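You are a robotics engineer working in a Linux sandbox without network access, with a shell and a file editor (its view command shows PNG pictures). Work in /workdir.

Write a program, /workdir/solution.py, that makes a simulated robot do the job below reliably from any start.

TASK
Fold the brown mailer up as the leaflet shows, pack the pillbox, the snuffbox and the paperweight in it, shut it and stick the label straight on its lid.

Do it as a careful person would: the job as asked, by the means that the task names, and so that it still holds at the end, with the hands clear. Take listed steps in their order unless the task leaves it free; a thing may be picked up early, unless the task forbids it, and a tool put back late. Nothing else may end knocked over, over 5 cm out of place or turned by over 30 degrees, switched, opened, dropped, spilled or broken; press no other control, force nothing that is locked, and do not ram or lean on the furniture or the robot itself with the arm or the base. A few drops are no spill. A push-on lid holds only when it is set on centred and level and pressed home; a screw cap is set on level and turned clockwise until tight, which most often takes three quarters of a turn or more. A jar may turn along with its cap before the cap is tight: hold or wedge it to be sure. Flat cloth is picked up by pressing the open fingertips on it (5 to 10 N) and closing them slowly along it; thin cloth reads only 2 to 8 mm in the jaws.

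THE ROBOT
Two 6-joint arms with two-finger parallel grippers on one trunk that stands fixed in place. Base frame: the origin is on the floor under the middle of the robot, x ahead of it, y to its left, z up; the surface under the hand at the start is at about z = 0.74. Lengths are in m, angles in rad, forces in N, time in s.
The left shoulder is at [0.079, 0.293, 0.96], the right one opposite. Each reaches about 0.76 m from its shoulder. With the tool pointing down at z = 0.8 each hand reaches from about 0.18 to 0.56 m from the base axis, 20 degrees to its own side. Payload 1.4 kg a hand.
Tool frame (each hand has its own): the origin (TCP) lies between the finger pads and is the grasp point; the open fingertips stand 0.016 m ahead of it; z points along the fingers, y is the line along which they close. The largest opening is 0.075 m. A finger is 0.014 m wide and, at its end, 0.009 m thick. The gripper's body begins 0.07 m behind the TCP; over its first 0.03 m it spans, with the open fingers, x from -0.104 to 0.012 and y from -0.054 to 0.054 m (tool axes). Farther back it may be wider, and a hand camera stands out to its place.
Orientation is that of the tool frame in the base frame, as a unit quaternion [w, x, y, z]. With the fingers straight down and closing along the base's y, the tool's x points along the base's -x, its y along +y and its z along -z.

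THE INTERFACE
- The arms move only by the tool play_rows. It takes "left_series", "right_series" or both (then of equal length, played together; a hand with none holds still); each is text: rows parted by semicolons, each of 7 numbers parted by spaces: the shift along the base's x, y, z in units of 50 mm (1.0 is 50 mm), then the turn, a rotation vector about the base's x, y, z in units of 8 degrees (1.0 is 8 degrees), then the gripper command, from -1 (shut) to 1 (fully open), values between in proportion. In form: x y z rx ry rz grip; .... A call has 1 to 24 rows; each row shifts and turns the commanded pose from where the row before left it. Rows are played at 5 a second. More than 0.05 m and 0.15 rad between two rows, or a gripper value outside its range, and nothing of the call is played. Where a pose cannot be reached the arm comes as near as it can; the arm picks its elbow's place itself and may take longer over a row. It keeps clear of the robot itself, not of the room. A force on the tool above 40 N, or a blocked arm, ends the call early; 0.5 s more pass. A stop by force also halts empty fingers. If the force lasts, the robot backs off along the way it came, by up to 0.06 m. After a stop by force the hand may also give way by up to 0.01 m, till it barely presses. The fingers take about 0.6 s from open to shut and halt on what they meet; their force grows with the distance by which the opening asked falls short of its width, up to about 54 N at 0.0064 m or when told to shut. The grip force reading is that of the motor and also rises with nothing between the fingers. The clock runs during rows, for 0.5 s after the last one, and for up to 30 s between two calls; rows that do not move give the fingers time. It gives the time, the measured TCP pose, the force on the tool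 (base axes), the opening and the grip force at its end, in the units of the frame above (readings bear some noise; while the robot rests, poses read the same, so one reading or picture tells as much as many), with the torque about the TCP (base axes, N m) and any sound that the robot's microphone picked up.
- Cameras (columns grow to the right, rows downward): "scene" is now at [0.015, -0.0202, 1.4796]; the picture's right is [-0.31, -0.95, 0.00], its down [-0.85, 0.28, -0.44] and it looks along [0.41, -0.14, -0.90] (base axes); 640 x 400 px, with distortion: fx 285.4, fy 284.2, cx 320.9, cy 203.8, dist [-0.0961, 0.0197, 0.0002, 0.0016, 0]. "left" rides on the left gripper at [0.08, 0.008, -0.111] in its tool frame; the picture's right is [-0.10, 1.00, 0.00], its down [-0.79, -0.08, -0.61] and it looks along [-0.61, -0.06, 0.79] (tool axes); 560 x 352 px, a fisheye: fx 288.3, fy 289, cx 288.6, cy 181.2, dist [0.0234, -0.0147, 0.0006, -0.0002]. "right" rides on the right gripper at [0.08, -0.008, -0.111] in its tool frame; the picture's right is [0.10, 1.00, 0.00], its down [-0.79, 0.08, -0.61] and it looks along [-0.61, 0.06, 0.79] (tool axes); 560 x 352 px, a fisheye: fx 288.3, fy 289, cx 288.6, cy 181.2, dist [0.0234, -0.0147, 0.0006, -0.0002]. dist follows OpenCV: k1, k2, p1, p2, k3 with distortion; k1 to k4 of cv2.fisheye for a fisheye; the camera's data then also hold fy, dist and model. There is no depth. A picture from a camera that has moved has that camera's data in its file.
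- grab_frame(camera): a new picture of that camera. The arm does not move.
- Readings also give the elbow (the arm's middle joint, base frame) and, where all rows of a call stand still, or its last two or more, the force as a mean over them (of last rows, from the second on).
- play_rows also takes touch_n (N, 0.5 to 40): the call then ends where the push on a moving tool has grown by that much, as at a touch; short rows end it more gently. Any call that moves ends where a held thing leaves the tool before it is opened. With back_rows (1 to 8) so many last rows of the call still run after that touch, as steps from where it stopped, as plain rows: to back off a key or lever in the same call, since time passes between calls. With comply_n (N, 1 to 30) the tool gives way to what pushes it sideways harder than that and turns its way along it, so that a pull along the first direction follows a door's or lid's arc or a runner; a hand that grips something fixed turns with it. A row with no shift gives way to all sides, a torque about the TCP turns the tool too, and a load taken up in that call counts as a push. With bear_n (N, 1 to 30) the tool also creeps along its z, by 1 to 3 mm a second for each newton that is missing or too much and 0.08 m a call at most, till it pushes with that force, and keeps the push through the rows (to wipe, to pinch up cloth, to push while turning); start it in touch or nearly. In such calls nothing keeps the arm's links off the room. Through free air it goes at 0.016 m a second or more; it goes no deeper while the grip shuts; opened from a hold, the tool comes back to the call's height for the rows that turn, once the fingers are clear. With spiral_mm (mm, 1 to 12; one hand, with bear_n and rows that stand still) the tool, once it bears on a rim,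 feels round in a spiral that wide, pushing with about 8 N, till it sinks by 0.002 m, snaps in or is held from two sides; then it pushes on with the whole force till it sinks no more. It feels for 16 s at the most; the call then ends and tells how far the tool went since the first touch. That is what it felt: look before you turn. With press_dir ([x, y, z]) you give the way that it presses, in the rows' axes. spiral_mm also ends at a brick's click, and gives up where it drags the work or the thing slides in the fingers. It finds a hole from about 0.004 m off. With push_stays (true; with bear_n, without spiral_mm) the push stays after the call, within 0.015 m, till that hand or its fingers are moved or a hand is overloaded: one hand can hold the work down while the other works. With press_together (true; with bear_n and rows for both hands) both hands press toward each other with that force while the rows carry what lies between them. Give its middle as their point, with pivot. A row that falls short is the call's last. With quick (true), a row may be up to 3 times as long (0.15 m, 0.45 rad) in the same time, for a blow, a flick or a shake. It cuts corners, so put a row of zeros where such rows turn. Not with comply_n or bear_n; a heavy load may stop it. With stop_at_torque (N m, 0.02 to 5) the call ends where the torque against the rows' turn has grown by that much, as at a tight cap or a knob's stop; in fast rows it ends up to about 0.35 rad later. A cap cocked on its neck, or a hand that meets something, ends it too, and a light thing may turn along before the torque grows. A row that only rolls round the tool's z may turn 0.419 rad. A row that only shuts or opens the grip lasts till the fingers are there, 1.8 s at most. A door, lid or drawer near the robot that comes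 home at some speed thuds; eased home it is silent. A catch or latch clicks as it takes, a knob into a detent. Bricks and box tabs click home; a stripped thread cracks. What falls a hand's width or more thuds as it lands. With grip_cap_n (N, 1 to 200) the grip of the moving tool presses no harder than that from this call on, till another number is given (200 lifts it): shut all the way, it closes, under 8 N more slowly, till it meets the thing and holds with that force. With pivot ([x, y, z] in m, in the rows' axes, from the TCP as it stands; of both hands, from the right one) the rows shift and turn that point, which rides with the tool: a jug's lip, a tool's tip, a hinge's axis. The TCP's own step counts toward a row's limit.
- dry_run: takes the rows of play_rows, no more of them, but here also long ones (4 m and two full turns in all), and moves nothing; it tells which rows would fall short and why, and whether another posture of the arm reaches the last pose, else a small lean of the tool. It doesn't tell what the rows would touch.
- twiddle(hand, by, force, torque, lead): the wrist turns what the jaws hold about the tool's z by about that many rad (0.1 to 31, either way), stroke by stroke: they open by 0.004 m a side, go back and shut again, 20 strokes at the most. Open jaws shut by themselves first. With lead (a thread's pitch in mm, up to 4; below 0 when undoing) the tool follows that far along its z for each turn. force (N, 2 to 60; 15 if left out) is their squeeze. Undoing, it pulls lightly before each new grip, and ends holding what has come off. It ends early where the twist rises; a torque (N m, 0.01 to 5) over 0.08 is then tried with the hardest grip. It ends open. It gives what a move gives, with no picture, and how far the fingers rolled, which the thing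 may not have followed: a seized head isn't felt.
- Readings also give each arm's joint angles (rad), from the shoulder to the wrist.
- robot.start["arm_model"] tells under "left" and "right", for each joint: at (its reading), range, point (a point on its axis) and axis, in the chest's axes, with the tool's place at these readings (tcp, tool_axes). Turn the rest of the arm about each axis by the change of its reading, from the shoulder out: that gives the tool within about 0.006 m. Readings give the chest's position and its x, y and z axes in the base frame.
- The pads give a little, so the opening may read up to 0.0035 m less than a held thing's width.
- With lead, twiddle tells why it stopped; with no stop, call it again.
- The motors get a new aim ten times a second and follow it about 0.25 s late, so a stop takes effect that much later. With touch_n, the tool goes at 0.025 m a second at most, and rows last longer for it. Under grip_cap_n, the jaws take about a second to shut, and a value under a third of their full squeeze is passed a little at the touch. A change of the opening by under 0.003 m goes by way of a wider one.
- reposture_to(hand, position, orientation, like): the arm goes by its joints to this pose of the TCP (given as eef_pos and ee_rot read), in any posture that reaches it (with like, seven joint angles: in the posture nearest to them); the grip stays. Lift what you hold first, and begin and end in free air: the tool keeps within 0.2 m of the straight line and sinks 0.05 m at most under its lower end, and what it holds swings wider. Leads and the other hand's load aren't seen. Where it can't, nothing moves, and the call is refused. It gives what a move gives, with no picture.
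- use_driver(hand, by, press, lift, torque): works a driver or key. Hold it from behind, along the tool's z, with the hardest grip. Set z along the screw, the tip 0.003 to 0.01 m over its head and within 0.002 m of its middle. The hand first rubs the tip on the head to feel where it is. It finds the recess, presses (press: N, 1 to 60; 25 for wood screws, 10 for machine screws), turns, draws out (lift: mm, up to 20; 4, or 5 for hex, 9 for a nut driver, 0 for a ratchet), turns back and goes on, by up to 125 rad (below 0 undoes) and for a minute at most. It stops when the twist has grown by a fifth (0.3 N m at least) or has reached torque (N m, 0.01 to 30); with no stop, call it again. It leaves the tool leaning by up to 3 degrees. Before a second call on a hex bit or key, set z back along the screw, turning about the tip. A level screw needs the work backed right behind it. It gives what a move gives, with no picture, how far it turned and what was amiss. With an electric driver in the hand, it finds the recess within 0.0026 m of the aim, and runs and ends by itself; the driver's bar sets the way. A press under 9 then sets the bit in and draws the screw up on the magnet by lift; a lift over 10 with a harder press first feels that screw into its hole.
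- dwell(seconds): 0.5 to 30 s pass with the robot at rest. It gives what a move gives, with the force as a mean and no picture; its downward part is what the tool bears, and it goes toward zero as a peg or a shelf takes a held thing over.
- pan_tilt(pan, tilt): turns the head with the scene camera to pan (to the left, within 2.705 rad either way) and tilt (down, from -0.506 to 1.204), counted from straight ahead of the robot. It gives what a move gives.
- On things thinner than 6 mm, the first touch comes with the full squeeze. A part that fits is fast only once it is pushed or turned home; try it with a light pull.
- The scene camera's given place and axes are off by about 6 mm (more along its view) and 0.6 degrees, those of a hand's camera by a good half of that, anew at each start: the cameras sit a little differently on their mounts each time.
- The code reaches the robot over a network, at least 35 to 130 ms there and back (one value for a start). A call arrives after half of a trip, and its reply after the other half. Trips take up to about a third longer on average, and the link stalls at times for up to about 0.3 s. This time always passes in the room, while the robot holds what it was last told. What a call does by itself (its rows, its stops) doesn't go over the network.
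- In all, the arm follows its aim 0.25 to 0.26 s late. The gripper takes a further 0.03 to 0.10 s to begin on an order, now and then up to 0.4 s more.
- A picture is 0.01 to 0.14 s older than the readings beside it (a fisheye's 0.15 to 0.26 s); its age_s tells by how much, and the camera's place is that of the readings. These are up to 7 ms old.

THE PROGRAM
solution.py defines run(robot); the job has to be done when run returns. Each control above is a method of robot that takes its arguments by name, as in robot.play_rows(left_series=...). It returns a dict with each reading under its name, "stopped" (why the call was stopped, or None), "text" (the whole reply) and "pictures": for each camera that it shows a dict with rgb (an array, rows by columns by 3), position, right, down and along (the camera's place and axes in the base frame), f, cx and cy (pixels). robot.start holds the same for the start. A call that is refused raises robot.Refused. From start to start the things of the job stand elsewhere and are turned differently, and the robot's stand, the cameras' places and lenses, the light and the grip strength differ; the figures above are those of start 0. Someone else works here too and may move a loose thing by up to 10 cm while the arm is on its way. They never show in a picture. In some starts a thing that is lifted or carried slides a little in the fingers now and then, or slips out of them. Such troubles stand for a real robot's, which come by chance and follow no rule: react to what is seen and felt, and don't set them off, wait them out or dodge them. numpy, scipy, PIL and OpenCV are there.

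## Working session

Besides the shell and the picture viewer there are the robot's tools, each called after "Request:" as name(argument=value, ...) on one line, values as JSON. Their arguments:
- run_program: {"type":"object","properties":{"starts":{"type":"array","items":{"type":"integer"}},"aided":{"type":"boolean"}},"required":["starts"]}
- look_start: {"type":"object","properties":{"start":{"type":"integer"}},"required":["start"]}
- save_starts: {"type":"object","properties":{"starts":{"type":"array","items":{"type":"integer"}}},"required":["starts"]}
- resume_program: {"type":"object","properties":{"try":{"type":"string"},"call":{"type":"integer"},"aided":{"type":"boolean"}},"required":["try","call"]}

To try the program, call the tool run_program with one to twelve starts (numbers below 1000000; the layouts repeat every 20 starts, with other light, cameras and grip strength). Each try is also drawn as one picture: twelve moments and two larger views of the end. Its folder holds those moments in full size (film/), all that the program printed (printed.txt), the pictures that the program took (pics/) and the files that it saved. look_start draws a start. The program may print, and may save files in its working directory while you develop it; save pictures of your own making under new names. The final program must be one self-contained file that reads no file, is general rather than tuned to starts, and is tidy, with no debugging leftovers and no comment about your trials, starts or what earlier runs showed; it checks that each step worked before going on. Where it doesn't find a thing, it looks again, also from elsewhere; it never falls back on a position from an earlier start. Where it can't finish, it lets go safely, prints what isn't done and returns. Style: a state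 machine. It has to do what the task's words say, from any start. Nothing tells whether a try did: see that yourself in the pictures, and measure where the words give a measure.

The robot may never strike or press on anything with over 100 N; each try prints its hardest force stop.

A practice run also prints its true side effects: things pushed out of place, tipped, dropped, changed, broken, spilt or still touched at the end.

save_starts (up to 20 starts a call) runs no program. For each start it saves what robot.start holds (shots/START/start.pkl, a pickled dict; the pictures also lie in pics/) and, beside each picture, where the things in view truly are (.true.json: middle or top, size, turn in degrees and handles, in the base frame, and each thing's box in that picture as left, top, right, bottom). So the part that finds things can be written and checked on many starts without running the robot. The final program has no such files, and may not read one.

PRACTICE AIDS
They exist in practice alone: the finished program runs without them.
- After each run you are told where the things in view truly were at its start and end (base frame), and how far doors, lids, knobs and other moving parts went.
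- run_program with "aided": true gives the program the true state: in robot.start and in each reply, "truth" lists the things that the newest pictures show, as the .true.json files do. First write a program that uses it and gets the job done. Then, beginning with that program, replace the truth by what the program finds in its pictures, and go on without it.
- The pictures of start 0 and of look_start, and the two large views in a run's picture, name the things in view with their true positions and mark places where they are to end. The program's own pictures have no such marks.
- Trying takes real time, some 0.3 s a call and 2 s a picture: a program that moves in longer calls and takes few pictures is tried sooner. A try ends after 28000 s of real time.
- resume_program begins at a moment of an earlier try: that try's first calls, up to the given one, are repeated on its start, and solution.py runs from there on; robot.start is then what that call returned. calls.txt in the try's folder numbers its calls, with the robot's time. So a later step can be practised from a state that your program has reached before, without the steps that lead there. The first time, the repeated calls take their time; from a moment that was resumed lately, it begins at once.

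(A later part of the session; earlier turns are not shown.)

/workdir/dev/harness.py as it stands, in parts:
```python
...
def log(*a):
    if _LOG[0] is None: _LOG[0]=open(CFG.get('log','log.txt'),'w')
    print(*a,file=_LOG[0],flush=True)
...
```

```bash
cd /workdir && cat > /tmp/wedge.py <<'E'
import glob,re,sys
rows=[]
for d in sorted(glob.glob('runs/09[4-6]_*')+glob.glob('runs/1[0-9][0-9]_*')):
    try: L=open(d+'/log.txt').read().split('\n')
    except: continue
    L=[re.sub(r' +',' ',l).replace('[ ','[') for l in L]
    i=next((k for k,l in enumerate(L) if 'wedge_tuck:14' in l),None)
    if i is None: continue
    seen=[l for l in L[:i] if 'SEEN' in l][-1]
    m=re.search(r'\(([-\d.]+) ([-\d.]+) ([-\d.]+)\) err\(([^)]*)\)',seen)
    sb=re.search(r' B=(\d+)',seen).group(1); sl=re.search(r' lid=(-?\d+)',seen); st=re.search(r' tuck=(-?\d+)',seen)
    j=next(k for k in range(i,len(L)) if L[k].startswith('== shut_lid') or 'FAILURE' in L[k] or k==len(L)-1)
    seg=L[i:j+1]; w=[l for l in seg if 'wedge_tuck:14' in l][-1]
    r=re.search(r'r\[([^\]]*)\] d\[([^\]]*)\] g(\d+)',w)
    tm=max(int(x) for l in seg if 'SEEN' not in l for x in re.findall(r'tuck=(-?\d+)',l))
    felt=[l.split('FELT')[1].strip() for l in seg if 'FELT' in l]
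    h=[l for l in L[:i] if 'wedge_tuck:13' in l][-1]; r0=re.search(r'r\[([^\]]*)\] d\[([^\]]*)\]',h)
    tb=re.search(r'B=(\d+)',h).group(1)
    res=re.sub(r'[LR][FB]?[eotiw]=-?\d+ ','',seg[-1].split(':',1)[-1]).split('|')[0]
    rows.append((float(m.group(2)),'%-14s y=%3.0f yaw=%4s e(%s) B%s/%s l%s t%s | r[%s] d[%s] g%s | %s tmax %d %s|%s'%(d[5:].replace('start',''),float(m.group(2)),m.group(3),m.group(4),sb,tb,sl and sl.group(1) or 0,st and st.group(1),r.group(1),r.group(2),r.group(3),felt and felt[0],tm,'S' if any('left the tool' in l for l in L[i-2:i+1]) else '',res)))
for _,s in sorted(rows): print(s)
E
python3 /tmp/wedge.py
```

```text
102_196        y= -5 yaw=-1.8 e(0 -2 0.3) B84/85 l0 t46 | r[41 5 134] d[-15 0 3] g32 | [-5 127 24 38] tmax 133 | F=86 B=91 lid=91 tuck=88 
101_198        y= -4 yaw= 0.4 e(-5 -4 -0.2) B83/84 l0 t46 | r[40 6 131] d[-12 -1 6] g35 | [-5 128 27 42] tmax 135 | F=88 B=91 lid=91 tuck=88 
101_182        y= -4 yaw=-0.1 e(-4 -2 -0.1) B82/84 l4 t45 | r[43 6 133] d[-16 -1 5] g35 | [-7 128 24 42] tmax 132 | F=88 B=91 lid=91 tuck=88 
101_185        y= -3 yaw=-0.8 e(-1 10 -0.2) B83/85 l0 t45 | r[41 6 133] d[-14 -1 4] g35 | [-6 126 24 41] tmax 131 | F=88 B=91 lid=91 tuck=88 
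101_196        y= -3 yaw= 1.4 e(-1 -3 0.1) B84/85 l0 t45 | r[41 6 132] d[-14 -1 5] g32 | [-5 129 25 39] tmax 135 | F=87 B=91 lid=91 tuck=88 
101_1019       y= -2 yaw=-0.7 e(-1 3 -0.4) B85/86 l0 t45 | r[35 7 133] d[-10 -2 3] g35 | [-2 124 25 40] tmax 127 | F=83 B=91 lid=91 tuck=88 
102_190        y= -2 yaw= 0.2 e(0 3 0.8) B83/83 l16 t39 | r[23 10 121] d[-9 -5 10] g34 | [9 132 35 42] tmax 61 | F=91 B=91 lid=55 tuck=36 
102_206        y= -2 yaw=-1.1 e(4 -1 0.1) B86/86 l0 t46 | r[37 5 133] d[-11 0 4] g32 | [-2 127 25 38] tmax 132 | F=86 B=91 lid=91 tuck=88 
101_190        y=  0 yaw=-1.1 e(0 4 1.0) B94/91 l30 t42 | r[13 8 123] d[-20 -3 -7] g35 | [16 129 25 42] tmax -42 | F=88 B=91 lid=52 tuck=-42 
102_197        y=  0 yaw=-2.2 e(1 -7 -0.6) B82/84 l0 t47 | r[41 5 133] d[-13 0 5] g33 | [-5 128 25 39] tmax 135 | F=87 B=91 lid=91 tuck=88 
101_197        y=  1 yaw= 0.2 e(1 -7 -0.7) B84/86 l0 t45 | r[40 5 131] d[-14 0 5] g35 | [-5 128 27 42] tmax 132 | F=86 B=91 lid=91 tuck=88 
101_186        y=  2 yaw= 1.8 e(-2 -0 -0.3) B82/83 l11 t42 | r[32 4 133] d[-12 1 1] g32 | [2 124 25 36] tmax 122 | F=83 B=91 lid=91 tuck=88 
101_1007       y=  3 yaw= 0.5 e(-14 6 -0.6) B84/85 l6 t44 | r[33 6 133] d[-9 -1 3] g34 | [1 123 25 39] tmax 122 | F=82 B=91 lid=91 tuck=88 
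102_169        y= 32 yaw=-0.8 e(-8 -12 -0.2) B83/84 l0 t45 | r[44 11 132] d[-17 -6 5] g49 | [-14 124 24 56] tmax 92 | F=89 B=85 lid=2 tuck=50 
102_214        y= 38 yaw= 0.1 e(6 10 0.1) B82/84 l7 t57 | r[45 15 122] d[-20 -10 14] g34 | [-11 139 34 49] tmax 50 | F=89 B=91 lid=22 tuck=38 
102_172        y= 40 yaw= 1.1 e(-1 3 -0.1) B82/84 l0 t45 | r[41 6 134] d[-13 -1 4] g35 | [-6 126 24 41] tmax 151 | F=89 B=91 lid=36 tuck=82 
102_189        y= 41 yaw= 3.2 e(7 0 -0.4) B85/85 l0 t46 | r[42 13 121] d[-15 -8 16] g35 | [-8 139 36 50] tmax 138 S| F=85 B=91 lid=75 tuck=98 
101_189        y= 44 yaw=-3.3 e(7 1 -0.2) B84/84 l0 t45 | r[41 5 132] d[-14 0 5] g32 | [-5 130 26 39] tmax 134 | F=89 B=91 lid=91 tuck=88 
102_141        y= 46 yaw= 2.3 e(2 -4 -0.1) B83/84 l0 t47 | r[40 6 134] d[-13 -1 4] g35 | [-5 126 24 40] tmax 131 | F=88 B=91 lid=91 tuck=88 
101_194        y= 46 yaw=-0.5 e(-2 15 0.6) B83/84 l0 t46 | r[42 7 136] d[-14 -2 1] g32 | [-5 125 21 36] tmax 132 | F=84 B=91 lid=91 tuck=88 
102_129        y= 47 yaw=-0.2 e(-4 2 0.4) B82/83 l0 t46 | r[44 11 133] d[-16 -6 5] g45 | [-12 124 24 52] tmax 117 | F=89 B=86 lid=-1 tuck=65 
102_149        y= 49 yaw= 2.8 e(-4 7 0.1) B86/87 l0 t44 | r[41 7 128] d[-16 -2 8] g25 | [-2 141 30 37] tmax 142 | F=88 B=91 lid=91 tuck=88 
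```

```bash
cd /workdir; ls; wc -l src/*.py; ls runs | tail -30
```

```text
dev
old
pics
runs
shots
solution.py
src
start0
v
   374 src/a_base.py
   250 src/b_rig.py
    72 src/c0_model.py
    96 src/c_blank.py
   225 src/c_fit.py
    58 src/d_calib.py
   127 src/e_moves.py
   153 src/f_walls.py
   161 src/g_sides.py
   217 src/h_lid.py
   104 src/i_find.py
   133 src/i_things.py
   112 src/j_label.py
   142 src/j_zeyes.py
   396 src/k_job.py
  2620 total
097_start1008
097_start1011
097_start1012
097_start1013
097_start1015
097_start1019
101_start1007
101_start1019
101_start181
101_start182
101_start185
101_start186
101_start189
101_start190
101_start194
101_start196
101_start197
101_start198
102_start129
102_start141
102_start149
102_start169
102_start172
102_start181
102_start189
102_start190
102_start196
102_start197
102_start206
102_start214
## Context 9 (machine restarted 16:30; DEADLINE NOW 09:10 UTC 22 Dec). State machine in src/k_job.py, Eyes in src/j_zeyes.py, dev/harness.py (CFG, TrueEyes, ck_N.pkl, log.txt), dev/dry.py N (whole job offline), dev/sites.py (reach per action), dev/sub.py
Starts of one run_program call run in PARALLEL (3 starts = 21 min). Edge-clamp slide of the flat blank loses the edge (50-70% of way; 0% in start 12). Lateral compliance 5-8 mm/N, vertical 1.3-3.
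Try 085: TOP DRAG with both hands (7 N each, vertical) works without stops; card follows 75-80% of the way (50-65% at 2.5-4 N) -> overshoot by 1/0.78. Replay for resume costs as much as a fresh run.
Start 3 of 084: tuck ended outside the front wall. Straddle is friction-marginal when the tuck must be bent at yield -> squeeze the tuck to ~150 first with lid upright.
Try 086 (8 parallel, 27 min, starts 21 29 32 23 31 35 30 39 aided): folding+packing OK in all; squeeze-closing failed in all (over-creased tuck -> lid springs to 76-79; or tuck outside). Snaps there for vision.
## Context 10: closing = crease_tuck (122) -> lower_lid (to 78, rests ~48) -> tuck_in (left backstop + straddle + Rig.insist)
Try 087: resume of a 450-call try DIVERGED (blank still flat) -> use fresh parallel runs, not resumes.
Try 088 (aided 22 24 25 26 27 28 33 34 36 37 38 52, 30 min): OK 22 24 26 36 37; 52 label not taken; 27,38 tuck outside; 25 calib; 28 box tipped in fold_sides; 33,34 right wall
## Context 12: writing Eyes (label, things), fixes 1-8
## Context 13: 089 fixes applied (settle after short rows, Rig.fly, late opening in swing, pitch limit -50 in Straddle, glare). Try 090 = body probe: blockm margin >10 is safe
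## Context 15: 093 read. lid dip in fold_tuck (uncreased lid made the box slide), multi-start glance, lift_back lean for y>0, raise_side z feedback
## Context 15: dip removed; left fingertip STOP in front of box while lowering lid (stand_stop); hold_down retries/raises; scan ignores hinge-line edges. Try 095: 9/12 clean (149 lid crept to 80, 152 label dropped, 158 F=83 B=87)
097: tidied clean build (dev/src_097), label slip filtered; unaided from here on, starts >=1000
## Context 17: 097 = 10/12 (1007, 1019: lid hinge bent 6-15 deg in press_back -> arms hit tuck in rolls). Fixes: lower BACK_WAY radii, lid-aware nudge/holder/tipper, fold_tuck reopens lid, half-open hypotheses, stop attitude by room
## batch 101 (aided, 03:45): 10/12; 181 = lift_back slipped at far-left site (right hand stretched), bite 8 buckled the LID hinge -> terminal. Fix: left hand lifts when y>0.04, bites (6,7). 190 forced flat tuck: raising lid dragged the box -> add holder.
```

```bash
cd /workdir; cat src/h_lid.py
```

```text
# ------------------------------------------------------------------ the lid

WING_TOP = 151
STOPS = {'front': (-1, 48, (90, -22, 37)), 'back': (1, 30, (25, 10, 42))}
SQUARE_BACK, FAR_LEAN, NEARLY_SHUT = 91, 15, 22
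TUCK_BENT, TUCK_WEDGED, GRIP_DEPTH = 35, 113, 24
PITCH_RANGE = (-50, 10)
TIGHTEST_WEDGE = (127, 30, 42)
# Each stop: the arguments of astride.
PRESS_HOME = [(70, 110, 16, 5), (72, 54, 16, 5), (79, 12, 24, 6), (90, -12, 24, 10)]


def drag_box(rig, box, goal):
    """Pinch the folded box by its front wall and slide it to the goal."""
    point, att, step = np.array([-WALL_U - 2, 10, 30]), (90, 0, 30), box.step_to(goal)
    first, last, above = Side(box, 'right'), Side(goal, 'right'), np.array([0, 28, 50])
    rig.approach('right', first.pose(point + 2 * above, att), 0.04, [first.pose(point, att)])
    rig.grip('right', 0)
    way = [Side(box.nudged(step * share), 'right').pose(point, att) for share in np.linspace(0, 1, 5)[1:]]
    rig.move('right', way, 0.06, 20)
    rig.move('right', [last.leg(point, att, gap=20), last.leg(point + 1.5 * above, att)])


def block_box(rig, side):
    """Stand a fingertip against the front end of a side wall, so that the box cannot turn that way."""
    att = (0, -20, 35)
    point = np.array([-36, OUTER_V + CARD / 2 + side.reach(att, -EY) - 1, 28])
    legs = [side.pose(point + 12 * EY, att), side.pose(point, att)]
    rig.approach(side.hand, side.pose(point + (0, 50, 60), att), 0, legs)


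def unblock_box(rig, side):
    rig.play({side.hand: let_up(rig, side.hand, side.vector((0, 60, 50)) * MM)})


def fold_wing(rig, side, back):
    """Pinch a wing of the upright lid and turn it far in, so that it springs back to square."""
    wall = Flap((WALL_U, WING_V, CARD / 2), EX, 108)
    wing, lean = Flap(wall.point(back), EY, 27, -EX), 48

    def leg(angle, gap=0, drawn=0):
        pose = side.pose(wing.point(angle), tilted(90 - angle, lean)) * Pose((0, 0, -drawn * MM))
        return Leg(pose, gap * MM, np.r_[0, 0, 0, 0.15 * side.sign * EZ * (angle > 100)])

    start = leg(0, 36, 50)
    rig.approach(side.hand, leg(0, 36, 90).pose, start.gap, [start, leg(0, 36)])
    rig.move(side.hand, [leg(0)])
    rig.grip(side.hand, 0)
    rig.move(side.hand, [leg(angle) for angle in np.linspace(0, WING_TOP, 12)[1:]], spin=40)
    rig.robot.dwell(seconds=12)
    rig.move(side.hand, [leg(angle) for angle in np.linspace(WING_TOP, 92, 5)[1:]], spin=40)
    rig.move(side.hand, [leg(89, 24), leg(89, 24, 50)])


def fold_tuck(rig, mailer):
    """Pinch the tuck down to its hinge, set the lid upright by it if it leans, and bend the tuck forwards."""
    side, lean = mailer.side('right'), mailer['back'] + mailer['lid'] - 90
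    lid = Flap(Flap((WALL_U, 35, CARD / 2), EX, LID_U - WALL_U).point(mailer['back']), EZ, LID_LENGTH, -EX)

    def leg(angle, gap, radius=8, give=0.0, lean=min(lean, 0)):
        point = Flap(lid.point(lean), EZ, radius, -EX).point(angle)
        return side.leg(point, (90, 0, 22, -angle), np.array([2.5, 0, -6]) * give, gap)

    if lean > FAR_LEAN:
        hold_down(rig, mailer.side('left'), (-25, 97, LID_HEIGHT + 3), (0, -20, 32), 12, above=(0, 35, 50))
    start, over = (leg(lean + 8, 44, radius, lean=lean) for radius in (66, 8))
    rig.approach('right', start.pose.shifted(side.vector((-10, 40, 20)) * MM), start.gap, [start, over])
    rig.move('right', [leg(lean + 4, 0, lean=lean)], 0.02)
    rig.grip('right', 0)
    raising = [leg(angle + 4, 0, lean=angle) for angle in np.arange(0, lean, 10)[::-1]]
    rig.move('right', raising + [leg(angle, 0, give=1) for angle in (20, 40, 60, 80)], spin=30)
    rig.robot.dwell(seconds=4)
    rig.move('right', [leg(60, 0, give=0.4), leg(45, 0)], spin=30)
    rig.grip('right', 0.03)
    rig.move('right', [leg(45, 30, 70)])
    if lean > FAR_LEAN:
        unblock_box(rig, mailer.side('left'))


class Straddle:
    """The jaws astride the lid's front edge, with the back wall, the lid and the tuck at these angles."""

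    def __init__(self, side, back, lid, tuck):
        self.hinge = Flap((WALL_U, 5, CARD / 2), EX, LID_U - WALL_U).point(back)
        self.edge = Flap(Flap(self.hinge, EX, LID_LENGTH).point(back + lid), EX, 50)
        self.side, self.lid, self.tuck = side, back + lid, back + lid + tuck

    def leg(self, behind, ahead, clear=0.0, push=(0, 0)):
        """One fingertip `behind` the edge and `clear` of the lid, the other `ahead` of it on the tuck.

        `push` is along u and z.
        """
        rear, front = self.edge.point(self.lid, -behind, CARD / 2 + clear), self.edge.point(self.tuck, ahead, CARD / 2)
        u, _, z = rear - front
        gap, pitch = np.hypot(u, z), np.clip(np.degrees(np.arctan2(-z, u)), *PITCH_RANGE)
        lever = gap / 2 * (sind(pitch) * EZ - cosd(pitch) * EX)
        pose = self.side.pose(front - lever if pitch > 0 else rear + lever, (90, 0, 42, pitch))
        return Leg(pose, gap * MM, self.side.wrench((push[0], 0, push[1]), lever * (clear > 1)))


def feel_lid(rig, side):
    """By the fingertips astride the lid's edge: the angles of lid and tuck, and each tip's distance from the edge."""
    def bearing(point, hinge):
        u, _, z = point - hinge
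        return np.degrees(np.arctan2(z, u) + CARD / 2 / np.hypot(u, z)) % 360, np.hypot(u, z)

    tip, hinge = rig.tip(side.hand), Straddle(side, SQUARE_BACK, 0, 0).hinge
    tips = [side.local(tip.apply(way * rig.opening(side.hand) / 2 * EY)) for way in (-1, 1)]
    front, rear = sorted(tips, key=lambda point: point[0])
    lid, radius = bearing(rear, hinge)
    tuck, ahead = bearing(front, Flap(hinge, EX, LID_LENGTH).point(lid))
    return lid - SQUARE_BACK, tuck - lid, LID_LENGTH - radius, ahead


def wedge_tuck(rig, mailer):
    """Press the tuck down, far from its hinge, till it and the lid are wedged in the jaws. Tells whether they are."""
    side, start = mailer.side('right'), np.array([mailer['back'], mailer['lid'], mailer['tuck']])
    lid = np.interp(mailer['back'] + mailer['lid'], (86, 104, 146), (6, 20, 50))
    goal, slope = np.array([SQUARE_BACK, lid, TUCK_WEDGED]), np.interp(lid, (6, 20, 50), (18, 32, 72))

    def leg(share, ahead, clear, force, slope):
        push = force * sind(slope), -force * cosd(slope)
        return Straddle(side, *(start + share * (goal - start))).leg(GRIP_DEPTH, ahead, clear, push)

    first = leg(-0.15 * (mailer['lid'] > 25), 38, 7, 0, 0)
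    legs = [first, leg(0.3, 40, 6, 3.4, slope - 12), leg(0.65, 39, 4, 5.6, slope), leg(1, 31, 2, 7.5, slope)]
    above = first.pose.shifted(side.vector((-8, 25, 45)) * MM)
    rig.approach('right', above, first.gap, [first.pose.shifted(0.016 * EZ)])
    rig.move('right', legs, 0.04)
    if rig.opening('right') > rig.row['right'].gap + 0.006:
        return False
    for _ in range(2):
        _, tuck, behind, ahead = feel_lid(rig, side)
        if 90 < tuck < TUCK_WEDGED - 1:
            narrower = np.radians(TUCK_WEDGED + 4 - tuck) * min(behind, ahead) * 0.85
            rig.grip('right', rig.row['right'].gap - np.clip(narrower, 3.2, 7) * MM)
    return feel_lid(rig, side)[1] > 105


def lower_lid(rig, box, wedge, goal, enough):
    """Carry the lid down with the tuck wedged against it, harder if need be. Tells whether it came far enough.

    A tuck that is bent too far would stay slack in the box, so the jaws then bear down less.
    """
    side, (tuck, *tips) = Side(box, 'right'), wedge

    def leg(angle, share, more):
        usual = np.array([np.interp(angle, (20, 45, 68), parts) for parts in ((-1.6, -1.2, 0), (-7.5, -5, -5))])
        push = share * usual + more * np.array([-0.45, -0.89])
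        return Straddle(side, SQUARE_BACK, angle, tuck).leg(*tips, 0, push)._replace(gap=None)

    for more in (0, 2.5, 5, 8):
        lid, bend = feel_lid(rig, side)[:2]
        if lid >= enough:
            return True
        angles = [goal] if more else np.linspace(lid + 5, goal, 3)
        rig.move('right', [leg(angle, np.interp(bend, (123, 140), (1, 0.5)), more) for angle in angles], 0.05)
    return feel_lid(rig, side)[0] >= enough


def astride(box, lid, tuck, ahead, down):
    """A leg that presses on the lid with one fingertip; the other is where a tuck at this angle would be."""
    return Straddle(Side(box, 'right'), SQUARE_BACK, lid, tuck).leg(GRIP_DEPTH, ahead, 0, (0, -down))


def leave_lid(rig):
    hand = rig.aimed('right')
    off, clear, away = (hand.shifted(up * EZ) for up in (0.008, 0.025, TABLE_Z + 0.185 - hand.p[2]))
    rig.move('right', [Leg(None, push=NO_PUSH), off, Leg(clear, OPENING), away])


def stand_stop(rig, side, wall):
    """Stand the fingertips at the foot of the front or back wall, so that the box cannot slide that way."""
    way, w, att = STOPS[wall]
    foot = np.array([way * (WALL_U + CARD / 2 + side.reach(att, -way * EX) + 0.5), w, side.reach(att, -EZ)])
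    hold_down(rig, side, foot, att, np.array([-2 * way, 0, -14]), above=(20 * way, 20, 60), near=(12 * way, 0, 8))


def close_lid(rig, mailer, locate):
    """Shut the lid with the right hand, while the left one first keeps the box from sliding and then watches it.

    `locate` finds the box, given its last pose and, for any pose, the angles that the hinges then seem to have.
    """
    def angles(box):
        return {'back': SQUARE_BACK, 'lid': feel_lid(rig, Side(box, 'right'))[0], 'tuck': wedge[0] + 6}

    with suppress(OutOfReach):
        stand_stop(rig, mailer.side('left'), 'back' if mailer['lid'] > 25 else 'front')
    wedged = wedge_tuck(rig, mailer)
    wedge = np.minimum(feel_lid(rig, mailer.side('right'))[1:], TIGHTEST_WEDGE)
    half_shut = wedged and all(lower_lid(rig, mailer.pose, wedge, *stage) for stage in ((22, 14), (46, 39)))
    rig.play({'left': let_up(rig, 'left', -0.08 * rig.aimed('left').R[:, 2])})
    box = half_shut and locate(mailer.pose, angles)
    if box and lower_lid(rig, box, wedge, 69, 64):
        box = locate(box, angles) or box
        rig.move('right', [astride(box, *key) for key in PRESS_HOME], 0.05)
        rig.robot.dwell(seconds=6)
    else:
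        rig.move('right', [Leg(None, OPENING, NO_PUSH)])
    leave_lid(rig)


def is_shut(mailer, gape=2.5):
    return mailer['back'] + mailer['lid'] > 180 - gape


def press_lid(rig, mailer):
    """Press home a lid whose tuck is inside the box, and squeeze the front wall upright against the tuck."""
    pressed, before, squeeze = (astride(mailer.pose, 90, *jaws, 10) for jaws in ((-10, 26), (35, 26), (104, 14)))
    touch = pressed.pose.shifted((8 + (LID_LENGTH - GRIP_DEPTH) * sind(mailer['back'] + mailer['lid'])) * MM * EZ)
    rig.approach('right', touch.shifted(0.04 * EZ), pressed.gap, [touch, pressed], 0.05)
    rig.move('right', [before, squeeze], 0.012, 15)
    rig.robot.dwell(seconds=12)
    rig.move('right', [before], 0.012, 15)
    leave_lid(rig)
```

```bash
cd /workdir; cat src/k_job.py
```

```text
# -------------------------------------------------------- the state machine

FOLDING_X, BOXING_X, SHUTTING_X, LABELLING_YAW = 0.30, 0.412, 0.392, 30
FEEDER_REACH = 0.315
STRIP = ('outer', 'top', 'inner')
LOCKED_SIDE = {'outer': 90, 'top': 84, 'inner': 96, 'front ear': 90, 'back ear': 90}


class Job:
    """Each state checks its goal against the latest survey, acts if it isn't met, and names the next state."""

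    def __init__(self, robot):
        self.rig = Rig(robot)
        self.eyes = Eyes(self.rig)
        self.attempts = Counter()
        self.to_do = ['fold the mailer', 'pack the things', 'shut the mailer', 'stick the label']
        self.mailer, self.label, self.hold, self.middle = None, None, None, 0.0
        self.spots, self.locked, self.fixed = {}, set(), {}

    def run(self):
        state = self.find_blank
        while state:
            state = self.step(state)

    def step(self, state):
        """Run one state. If an arm couldn't make its move, the state begins again after a new look."""
        try:
            return state()
        except (OutOfReach, self.rig.robot.Refused) as trouble:
            self.attempt(f'go on: {trouble}'.split('[')[0], 3)
            let_go(self.rig)
            if self.label:
                self.survey()
            return state

    def attempt(self, what, most):
        """Count one more try at something, and give up after the most that it may take."""
        self.attempts[what] += 1
        if self.attempts[what] > most:
            raise Failure(f'could not {what}')

    def survey(self, expected=None, pose=None):
        """Look at the mailer again, given the likely angles of the hinges just worked on, or its likely new pose."""
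        mailer, expected = self.mailer.placed(pose or self.mailer.pose), expected or {}
        self.rig.card = np.vstack([Shape(mailer).points(), Shape(mailer.folded(expected)).points()])
        self.mailer = self.eyes.survey(mailer, expected, self.fixed)
        self.rig.card = Shape(self.mailer).points()

    def site(self, x, yaw=0):
        return Pose.level(x, self.middle, yaw)

    def shutting_site(self):
        return Pose.level(SHUTTING_X, max(0.0, self.middle - 0.09), 0)

    def border(self):
        """The y beyond which the mailer is not worked on."""
        return max(self.middle, self.mailer.pose.p[1] - 0.01)

    def stands_at(self, goal, along=0.012, across=0.02, turned=4):
        step = goal.step_to(self.mailer.pose)
        return abs(step[0]) < along and abs(step[1]) < across and abs(np.degrees(step[5])) < turned

    def move_mailer(self, goal):
        """Slide the half-folded mailer: by its side strips while they lie flat, later by its front wall."""
        self.attempt('slide the mailer into place', 16)
        if all(self.mailer[f'{hand} outer'] < 15 for hand in HANDS):
            drag_blank(self.rig, self.mailer.pose, goal, STRIP_HOLDS)
        else:
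            drag_box(self.rig, self.mailer.pose, goal)
        self.survey(pose=goal)

    def put_back(self, x=BOXING_X):
        """Slide the mailer back if the work on it has pushed it off its site. Tells whether it had to."""
        strayed = not self.stands_at(self.site(x), 0.024, 0.035, 8)
        if strayed:
            self.move_mailer(self.site(x))
        return strayed

    # ------------------------------------------------------- getting ready

    def find_blank(self):
        self.attempt('find the flat mailer', 4)
        park(self.rig)
        blank = self.eyes.find_blank(self.attempts['find the flat mailer'])
        if blank is None:
            return self.find_blank
        self.mailer = Mailer(blank)
        return self.calibrate

    def calibrate(self):
        """Calibrate each hand by the flat blank, anew if that has moved meanwhile."""
        for hand in HANDS:
            if not self.rig.arms[hand].sightings:
                self.attempt(f'calibrate the {hand} hand', 3)
                calibrate_hand(self.rig, hand, self.mailer.pose)
                park(self.rig)
                blank = self.eyes.find_blank(1)
                if blank is None or np.linalg.norm(blank.step_to(self.mailer.pose)[[0, 1, 5]] * (1, 1, 0.2)) > 0.004:
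                    self.rig.arms[hand].forget()
                    return self.find_blank
                return self.calibrate
        return self.find_label

    def find_label(self):
        """Find the label on its feeder, and choose a site for the folding that keeps the hands clear of that."""
        self.label = self.eyes.find_label()
        self.rig.feeder = self.label * Pose((0.0453, 0, -FEEDER_SIZE[2] / 2))
        self.middle = max(0.0, self.rig.feeder.apply(lattice((-60, 60), (-59, 59), 0))[:, 1].max() + FEEDER_REACH)
        return self.clear_table

    def clear_table(self):
        """Set aside the things that stand where the mailer is to be folded."""
        self.spots = self.eyes.find_things()
        crowding = [name for name, spot in self.spots.items() if in_the_way(spot.p, self.border())]
        if not crowding:
            self.survey()
            return self.centre_blank
        self.attempt('clear the table', 9)
        self.shift_thing(max(crowding, key=lambda name: self.spots[name].p[1]))
        return self.clear_table

    def others(self, name):
        return [spot.p for other, spot in self.spots.items() if other != name]

    def take_thing(self, name, packing):
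        """Pick a thing up after a close look at it, and tell how it is held."""
        others = self.others(name)
        for _ in range(3):
            grasp = choose_grasp(self.rig, name, self.spots[name], others, packing)
            if grasp is None:
                return None
            before, spot = self.spots[name], self.eyes.look_closely(name, self.spots[name], grasp)
            if spot is None:
                return None
            self.spots[name] = spot
            if np.linalg.norm(spot.p - before.p) < 0.008:
                grasp = choose_grasp(self.rig, name, spot, others, packing) if name == 'snuffbox' else grasp
                return grasp if grasp and pick(self.rig, spot.p, grasp) else None
        return None

    def shift_thing(self, name):
        grasp = self.take_thing(name, False)
        if grasp:
            goal = choose_aside(self.rig, name, grasp, self.border(), self.others(name))
            carry(self.rig, grasp, [goal.shifted(0.036 * EZ), goal])
        self.rig.move('left', [self.rig.aimed('left') * Pose((0, 0, -0.04))], 0.12)

    def centre_blank(self):
        if self.stands_at(self.site(FOLDING_X + 0.004)):
            return self.lift_back_wall
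        self.attempt('slide the blank into place', 5)
        drag_blank(self.rig, self.mailer.pose, self.site(FOLDING_X + 0.002), FLAT_HOLDS)
        self.survey(pose=self.site(FOLDING_X))
        return self.centre_blank

    # --------------------------------------------------------------- folding

    def lift_back_wall(self):
        if self.mailer['back'] > 16 or self.mailer['back'] > 8 and self.mailer['lid'] > 15:
            return self.raise_back_wall
        self.attempt('lift the back wall', 6)
        lift_back(self.rig, self.mailer)
        self.survey({'back': 26, 'lid': 0, 'left wing': 0, 'right wing': 0})
        return self.centre_blank if self.mailer['back'] < 4 else self.lift_back_wall

    def raise_back_wall(self):
        if self.mailer['back'] > 74:
            return self.make_room
        if not self.put_back(FOLDING_X + 0.004):
            self.attempt('raise the back wall', 4)
            press_back(self.rig, self.mailer)
            self.survey({'back': 85, 'lid': 0, 'tuck': 0, 'left back ear': -20, 'right back ear': -20})
        return self.raise_back_wall

    def make_room(self):
        """Move the mailer away from the robot, so that a hand fits in front of it."""
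        if self.stands_at(self.site(BOXING_X + 0.003), 0.012, 0.025, 6):
            return self.lift_front_wall
        self.move_mailer(self.site(BOXING_X + 0.004))
        return self.make_room

    def lift_front_wall(self):
        if self.mailer['front'] > 36:
            return self.raise_front_wall
        self.attempt('lift the front wall', 4)
        lift_front(self.rig, self.mailer)
        self.survey({'front': 50, 'back': self.mailer['back']})
        return self.make_room if self.mailer['front'] < 4 else self.lift_front_wall

    def raise_front_wall(self):
        tries = self.attempts['raise the front wall']
        if self.mailer['front'] > (85 if tries < 2 else 80):
            return self.fold_ears
        if not self.put_back():
            self.attempt('raise the front wall', 4)
            press_front(self.rig, self.mailer, 3 * min(tries, 2))
            self.survey({'front': 87, 'left front ear': 0, 'right front ear': 0})
        return self.raise_front_wall

    def fold_ears(self):
        for hand in ('right', 'left'):
            tries = self.attempts[f'fold the {hand} ears']
            back, front = (self.mailer[f'{hand} {wall} ear'] < (78 if tries < 3 else 74) for wall in ('back', 'front'))
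            if back or front:
                if not self.put_back():
                    self.attempt(f'fold the {hand} ears', 4)
                    fold_ears(self.rig, self.mailer, hand, ('back', 'front') if back else ('front',), 6 * min(tries, 2))
                    self.survey({f'{hand} back ear': 86, f'{hand} front ear': 86})
                return self.fold_ears
        self.fixed |= {name: self.mailer[name] for name in NAMES if name.endswith('ear')}
        return self.fold_sides

    def fold_sides(self):
        """Take a side wall one step on: kink it, raise it, or roll it in till its tab clicks."""
        hand = next((hand for hand in ('right', 'left') if hand not in self.locked), None)
        if hand is None:
            self.to_do.remove('fold the mailer')
            return self.pack_things
        rig, side, strip = self.rig, self.mailer.side(hand), [f'{hand} {name}' for name in STRIP]
        outer, top, inner = (self.mailer[name] for name in strip)
        rig.clicked &= bool(outer > 65)
        if rig.clicked and outer > 80 and top + inner > 160:
            rig.clicked = False
            self.locked.add(hand)
            self.fixed |= {f'{hand} {name}': angle for name, angle in LOCKED_SIDE.items()}
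            return self.fold_sides
        if self.put_back():
            return self.fold_sides
        edge, raised = strip_point(outer, top + inner), outer > 29 or top + inner > 45
        self.attempt(f'roll in the {hand} wall', 13)
        hold_floor(rig, self.mailer, OTHER[hand])
        nudges, rolls = self.attempts['nudges'], self.attempts['rolls']
        leaning = min(self.mailer['front'] + 2, self.mailer['back']) < (88 if rolls > len(self.locked) else 85)
        if not nudges or leaning and nudges <= rolls + raised:
            self.attempts['nudges'] += 1
            nudge_walls(rig, self.mailer, hand)
            expected = {'front': 87, 'back': 88}
        elif raised:
            self.attempts['rolls'] += 1
            roll_side(rig, side, edge, top + inner > 80)
            lock_side(rig, side)
            self.survey(dict(zip(strip, (90, 84, 96) if rig.clicked else (52, 45, 65))))
            return self.fold_sides
        elif 2 * outer + top + inner > 8:
            misses = self.attempts[f'raise the {hand} wall']
            self.attempts[f'raise the {hand} wall'] += 1
            raise_side(rig, side, edge, 2 * (misses % 3))
            expected = dict(zip(strip, (42, 23, 2)))
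        else:
            crease_side(rig, side)
            expected = dict(zip(strip, (1, 18, 2)))
        leave_floor(rig, self.mailer.side(OTHER[hand]))
        self.survey(expected)
        return self.fold_sides

    # --------------------------------------------------------------- packing

    def pack_things(self):
        """Pack the next thing that is seen outside the box, or first set it where it can be grasped for that."""
        if self.put_back():
            return self.pack_things
        self.spots = self.eyes.find_things()
        left_out = [name for name, spot in self.spots.items() if not inside(spot.p, self.mailer.pose)]
        if not left_out:
            self.to_do.remove('pack the things')
            return self.place_box
        name, box = left_out[0], self.mailer.pose
        self.attempt(f'pack the {name}', 6)
        if choose_grasp(self.rig, name, self.spots[name], [self.spots[other].p for other in left_out[1:]], True):
            taken = [box.local(spot.p)[1] / MM for other, spot in self.spots.items() if other not in left_out]
            slot = max(SLOTS, key=lambda v: min(slot_room(v, taken), SLOT_ROOM))
            if slot_room(slot, taken) < SLOT_ROOM:
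                widen_slot(self.rig, box, slot, taken)
            grasp = self.take_thing(name, True)
            if grasp:
                pack(self.rig, name, grasp, box, slot)
        else:
            self.shift_thing(name)
        self.survey()
        return self.pack_things

    # -------------------------------------------------------------- shutting

    def place_box(self):
        if self.stands_at(self.shutting_site(), 0.012, 0.02, 5):
            return self.fold_wings
        self.move_mailer(self.shutting_site())
        return self.place_box

    def fold_wings(self):
        for hand in HANDS:
            if self.mailer[f'{hand} wing'] < 60:
                self.attempt(f'fold the {hand} wing', 3)
                block_box(self.rig, self.mailer.side(OTHER[hand]))
                fold_wing(self.rig, self.mailer.side(hand), self.mailer['back'] + self.mailer['lid'] / 2)
                unblock_box(self.rig, self.mailer.side(OTHER[hand]))
                self.survey({f'{hand} wing': 86, 'lid': self.mailer['lid']})
                return self.fold_wings
        return self.fold_tuck

    def fold_tuck(self):
        if self.mailer['tuck'] > TUCK_BENT:
            return self.shut_lid
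        self.attempt('fold the tuck', 5)
        fold_tuck(self.rig, self.mailer)
        self.survey({'back': 85, 'lid': min(self.mailer['lid'], 12), 'tuck': 46})
        return self.fold_tuck

    def shut_lid(self):
        """Close the lid, and press it home till the walls stand square."""
        square = self.mailer['front'] > 86.5 and self.mailer['back'] > 88
        if is_shut(self.mailer) and self.attempts['presses'] > (0 if square else 2):
            self.to_do.remove('shut the mailer')
            return self.turn_box
        self.attempt('shut the lid', 12)
        self.fixed |= {f'{hand} wing': 88 for hand in HANDS}
        if not self.stands_at(self.shutting_site(), 0.027, 0.045, 9):
            slide_box(self.rig, self.mailer.pose, self.shutting_site(), 32)
            self.survey(pose=self.shutting_site())
            return self.shut_lid
        if is_shut(self.mailer, NEARLY_SHUT):
            self.attempts['presses'] += 1
            press_lid(self.rig, self.mailer)
        elif self.mailer['tuck'] <= TUCK_BENT:
            return self.fold_tuck
        else:
            close_lid(self.rig, self.mailer,
                      lambda box, angles: self.eyes.glance(self.mailer.placed(box), angles, self.fixed))
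        self.survey({'front': 89, 'back': 91, 'lid': 90, 'tuck': 88})
        return self.shut_lid

    # ------------------------------------------------------------- labelling

    def turn_box(self):
        goal = Pose.level(0.415, 0, LABELLING_YAW)
        if self.stands_at(goal):
            return self.take_label
        self.attempt('turn the box for the label', 4)
        slide_box(self.rig, self.mailer.pose, goal)
        self.survey(pose=goal)
        return self.turn_box

    def take_label(self):
        self.attempt('take the label', 4)
        rig, box = self.rig, self.mailer.pose
        rig.play({'left': rig.swing('left', watch_pose(box, 'left').shifted(0.06 * EY))})
        label = self.eyes.look_at_label(self.label)
        if label is None:
            self.label = self.eyes.find_label()
            return self.take_label
        hold = choose_hold(rig, label, box)
        take_label(rig, label, hold)
        self.hold = hold._replace(pitch=LAY_PITCH)
        rig.play({'right': rig.swing('right', label_pose(label_place(box), self.hold, *OVER_LID))})
        return self.stick_label

    def stick_label(self):
        rig, box = self.rig, self.mailer.pose
        slip = self.eyes.label_slip(self.hold)
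        if slip is None:
            return self.take_label
        lay_label(rig, box, self.hold, slip)
        rig.play({'right': rig.swing('right', PARK['right'])})
        press_label(rig, box)
        self.survey()
        return self.check_parcel

    def check_parcel(self):
        """See that the lid is still shut and that the label lies straight on it."""
        if not is_shut(self.mailer):
            self.attempt('keep the lid shut', 3)
            press_lid(self.rig, self.mailer)
            self.survey({'lid': 90})
            return self.check_parcel
        label = self.eyes.label_on_lid(self.mailer.pose)
        if label is None or abs(wrap(label.yaw, 180)) > 6:
            self.attempt('see the label lie straight on the lid', 1)
            press_label(self.rig, self.mailer.pose)
            self.survey()
            return self.check_parcel
        self.to_do.remove('stick the label')
        park(self.rig)
        return None


def run(robot):
    job = Job(robot)
    try:
        job.run()
    except (Failure, ValueError, robot.Refused) as trouble:
        print(f'Stopped: {trouble}. Not done: {", ".join(job.to_do)}.')
        let_go(job.rig)
    else:
        print('The mailer is folded, packed, shut and labelled.')
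```

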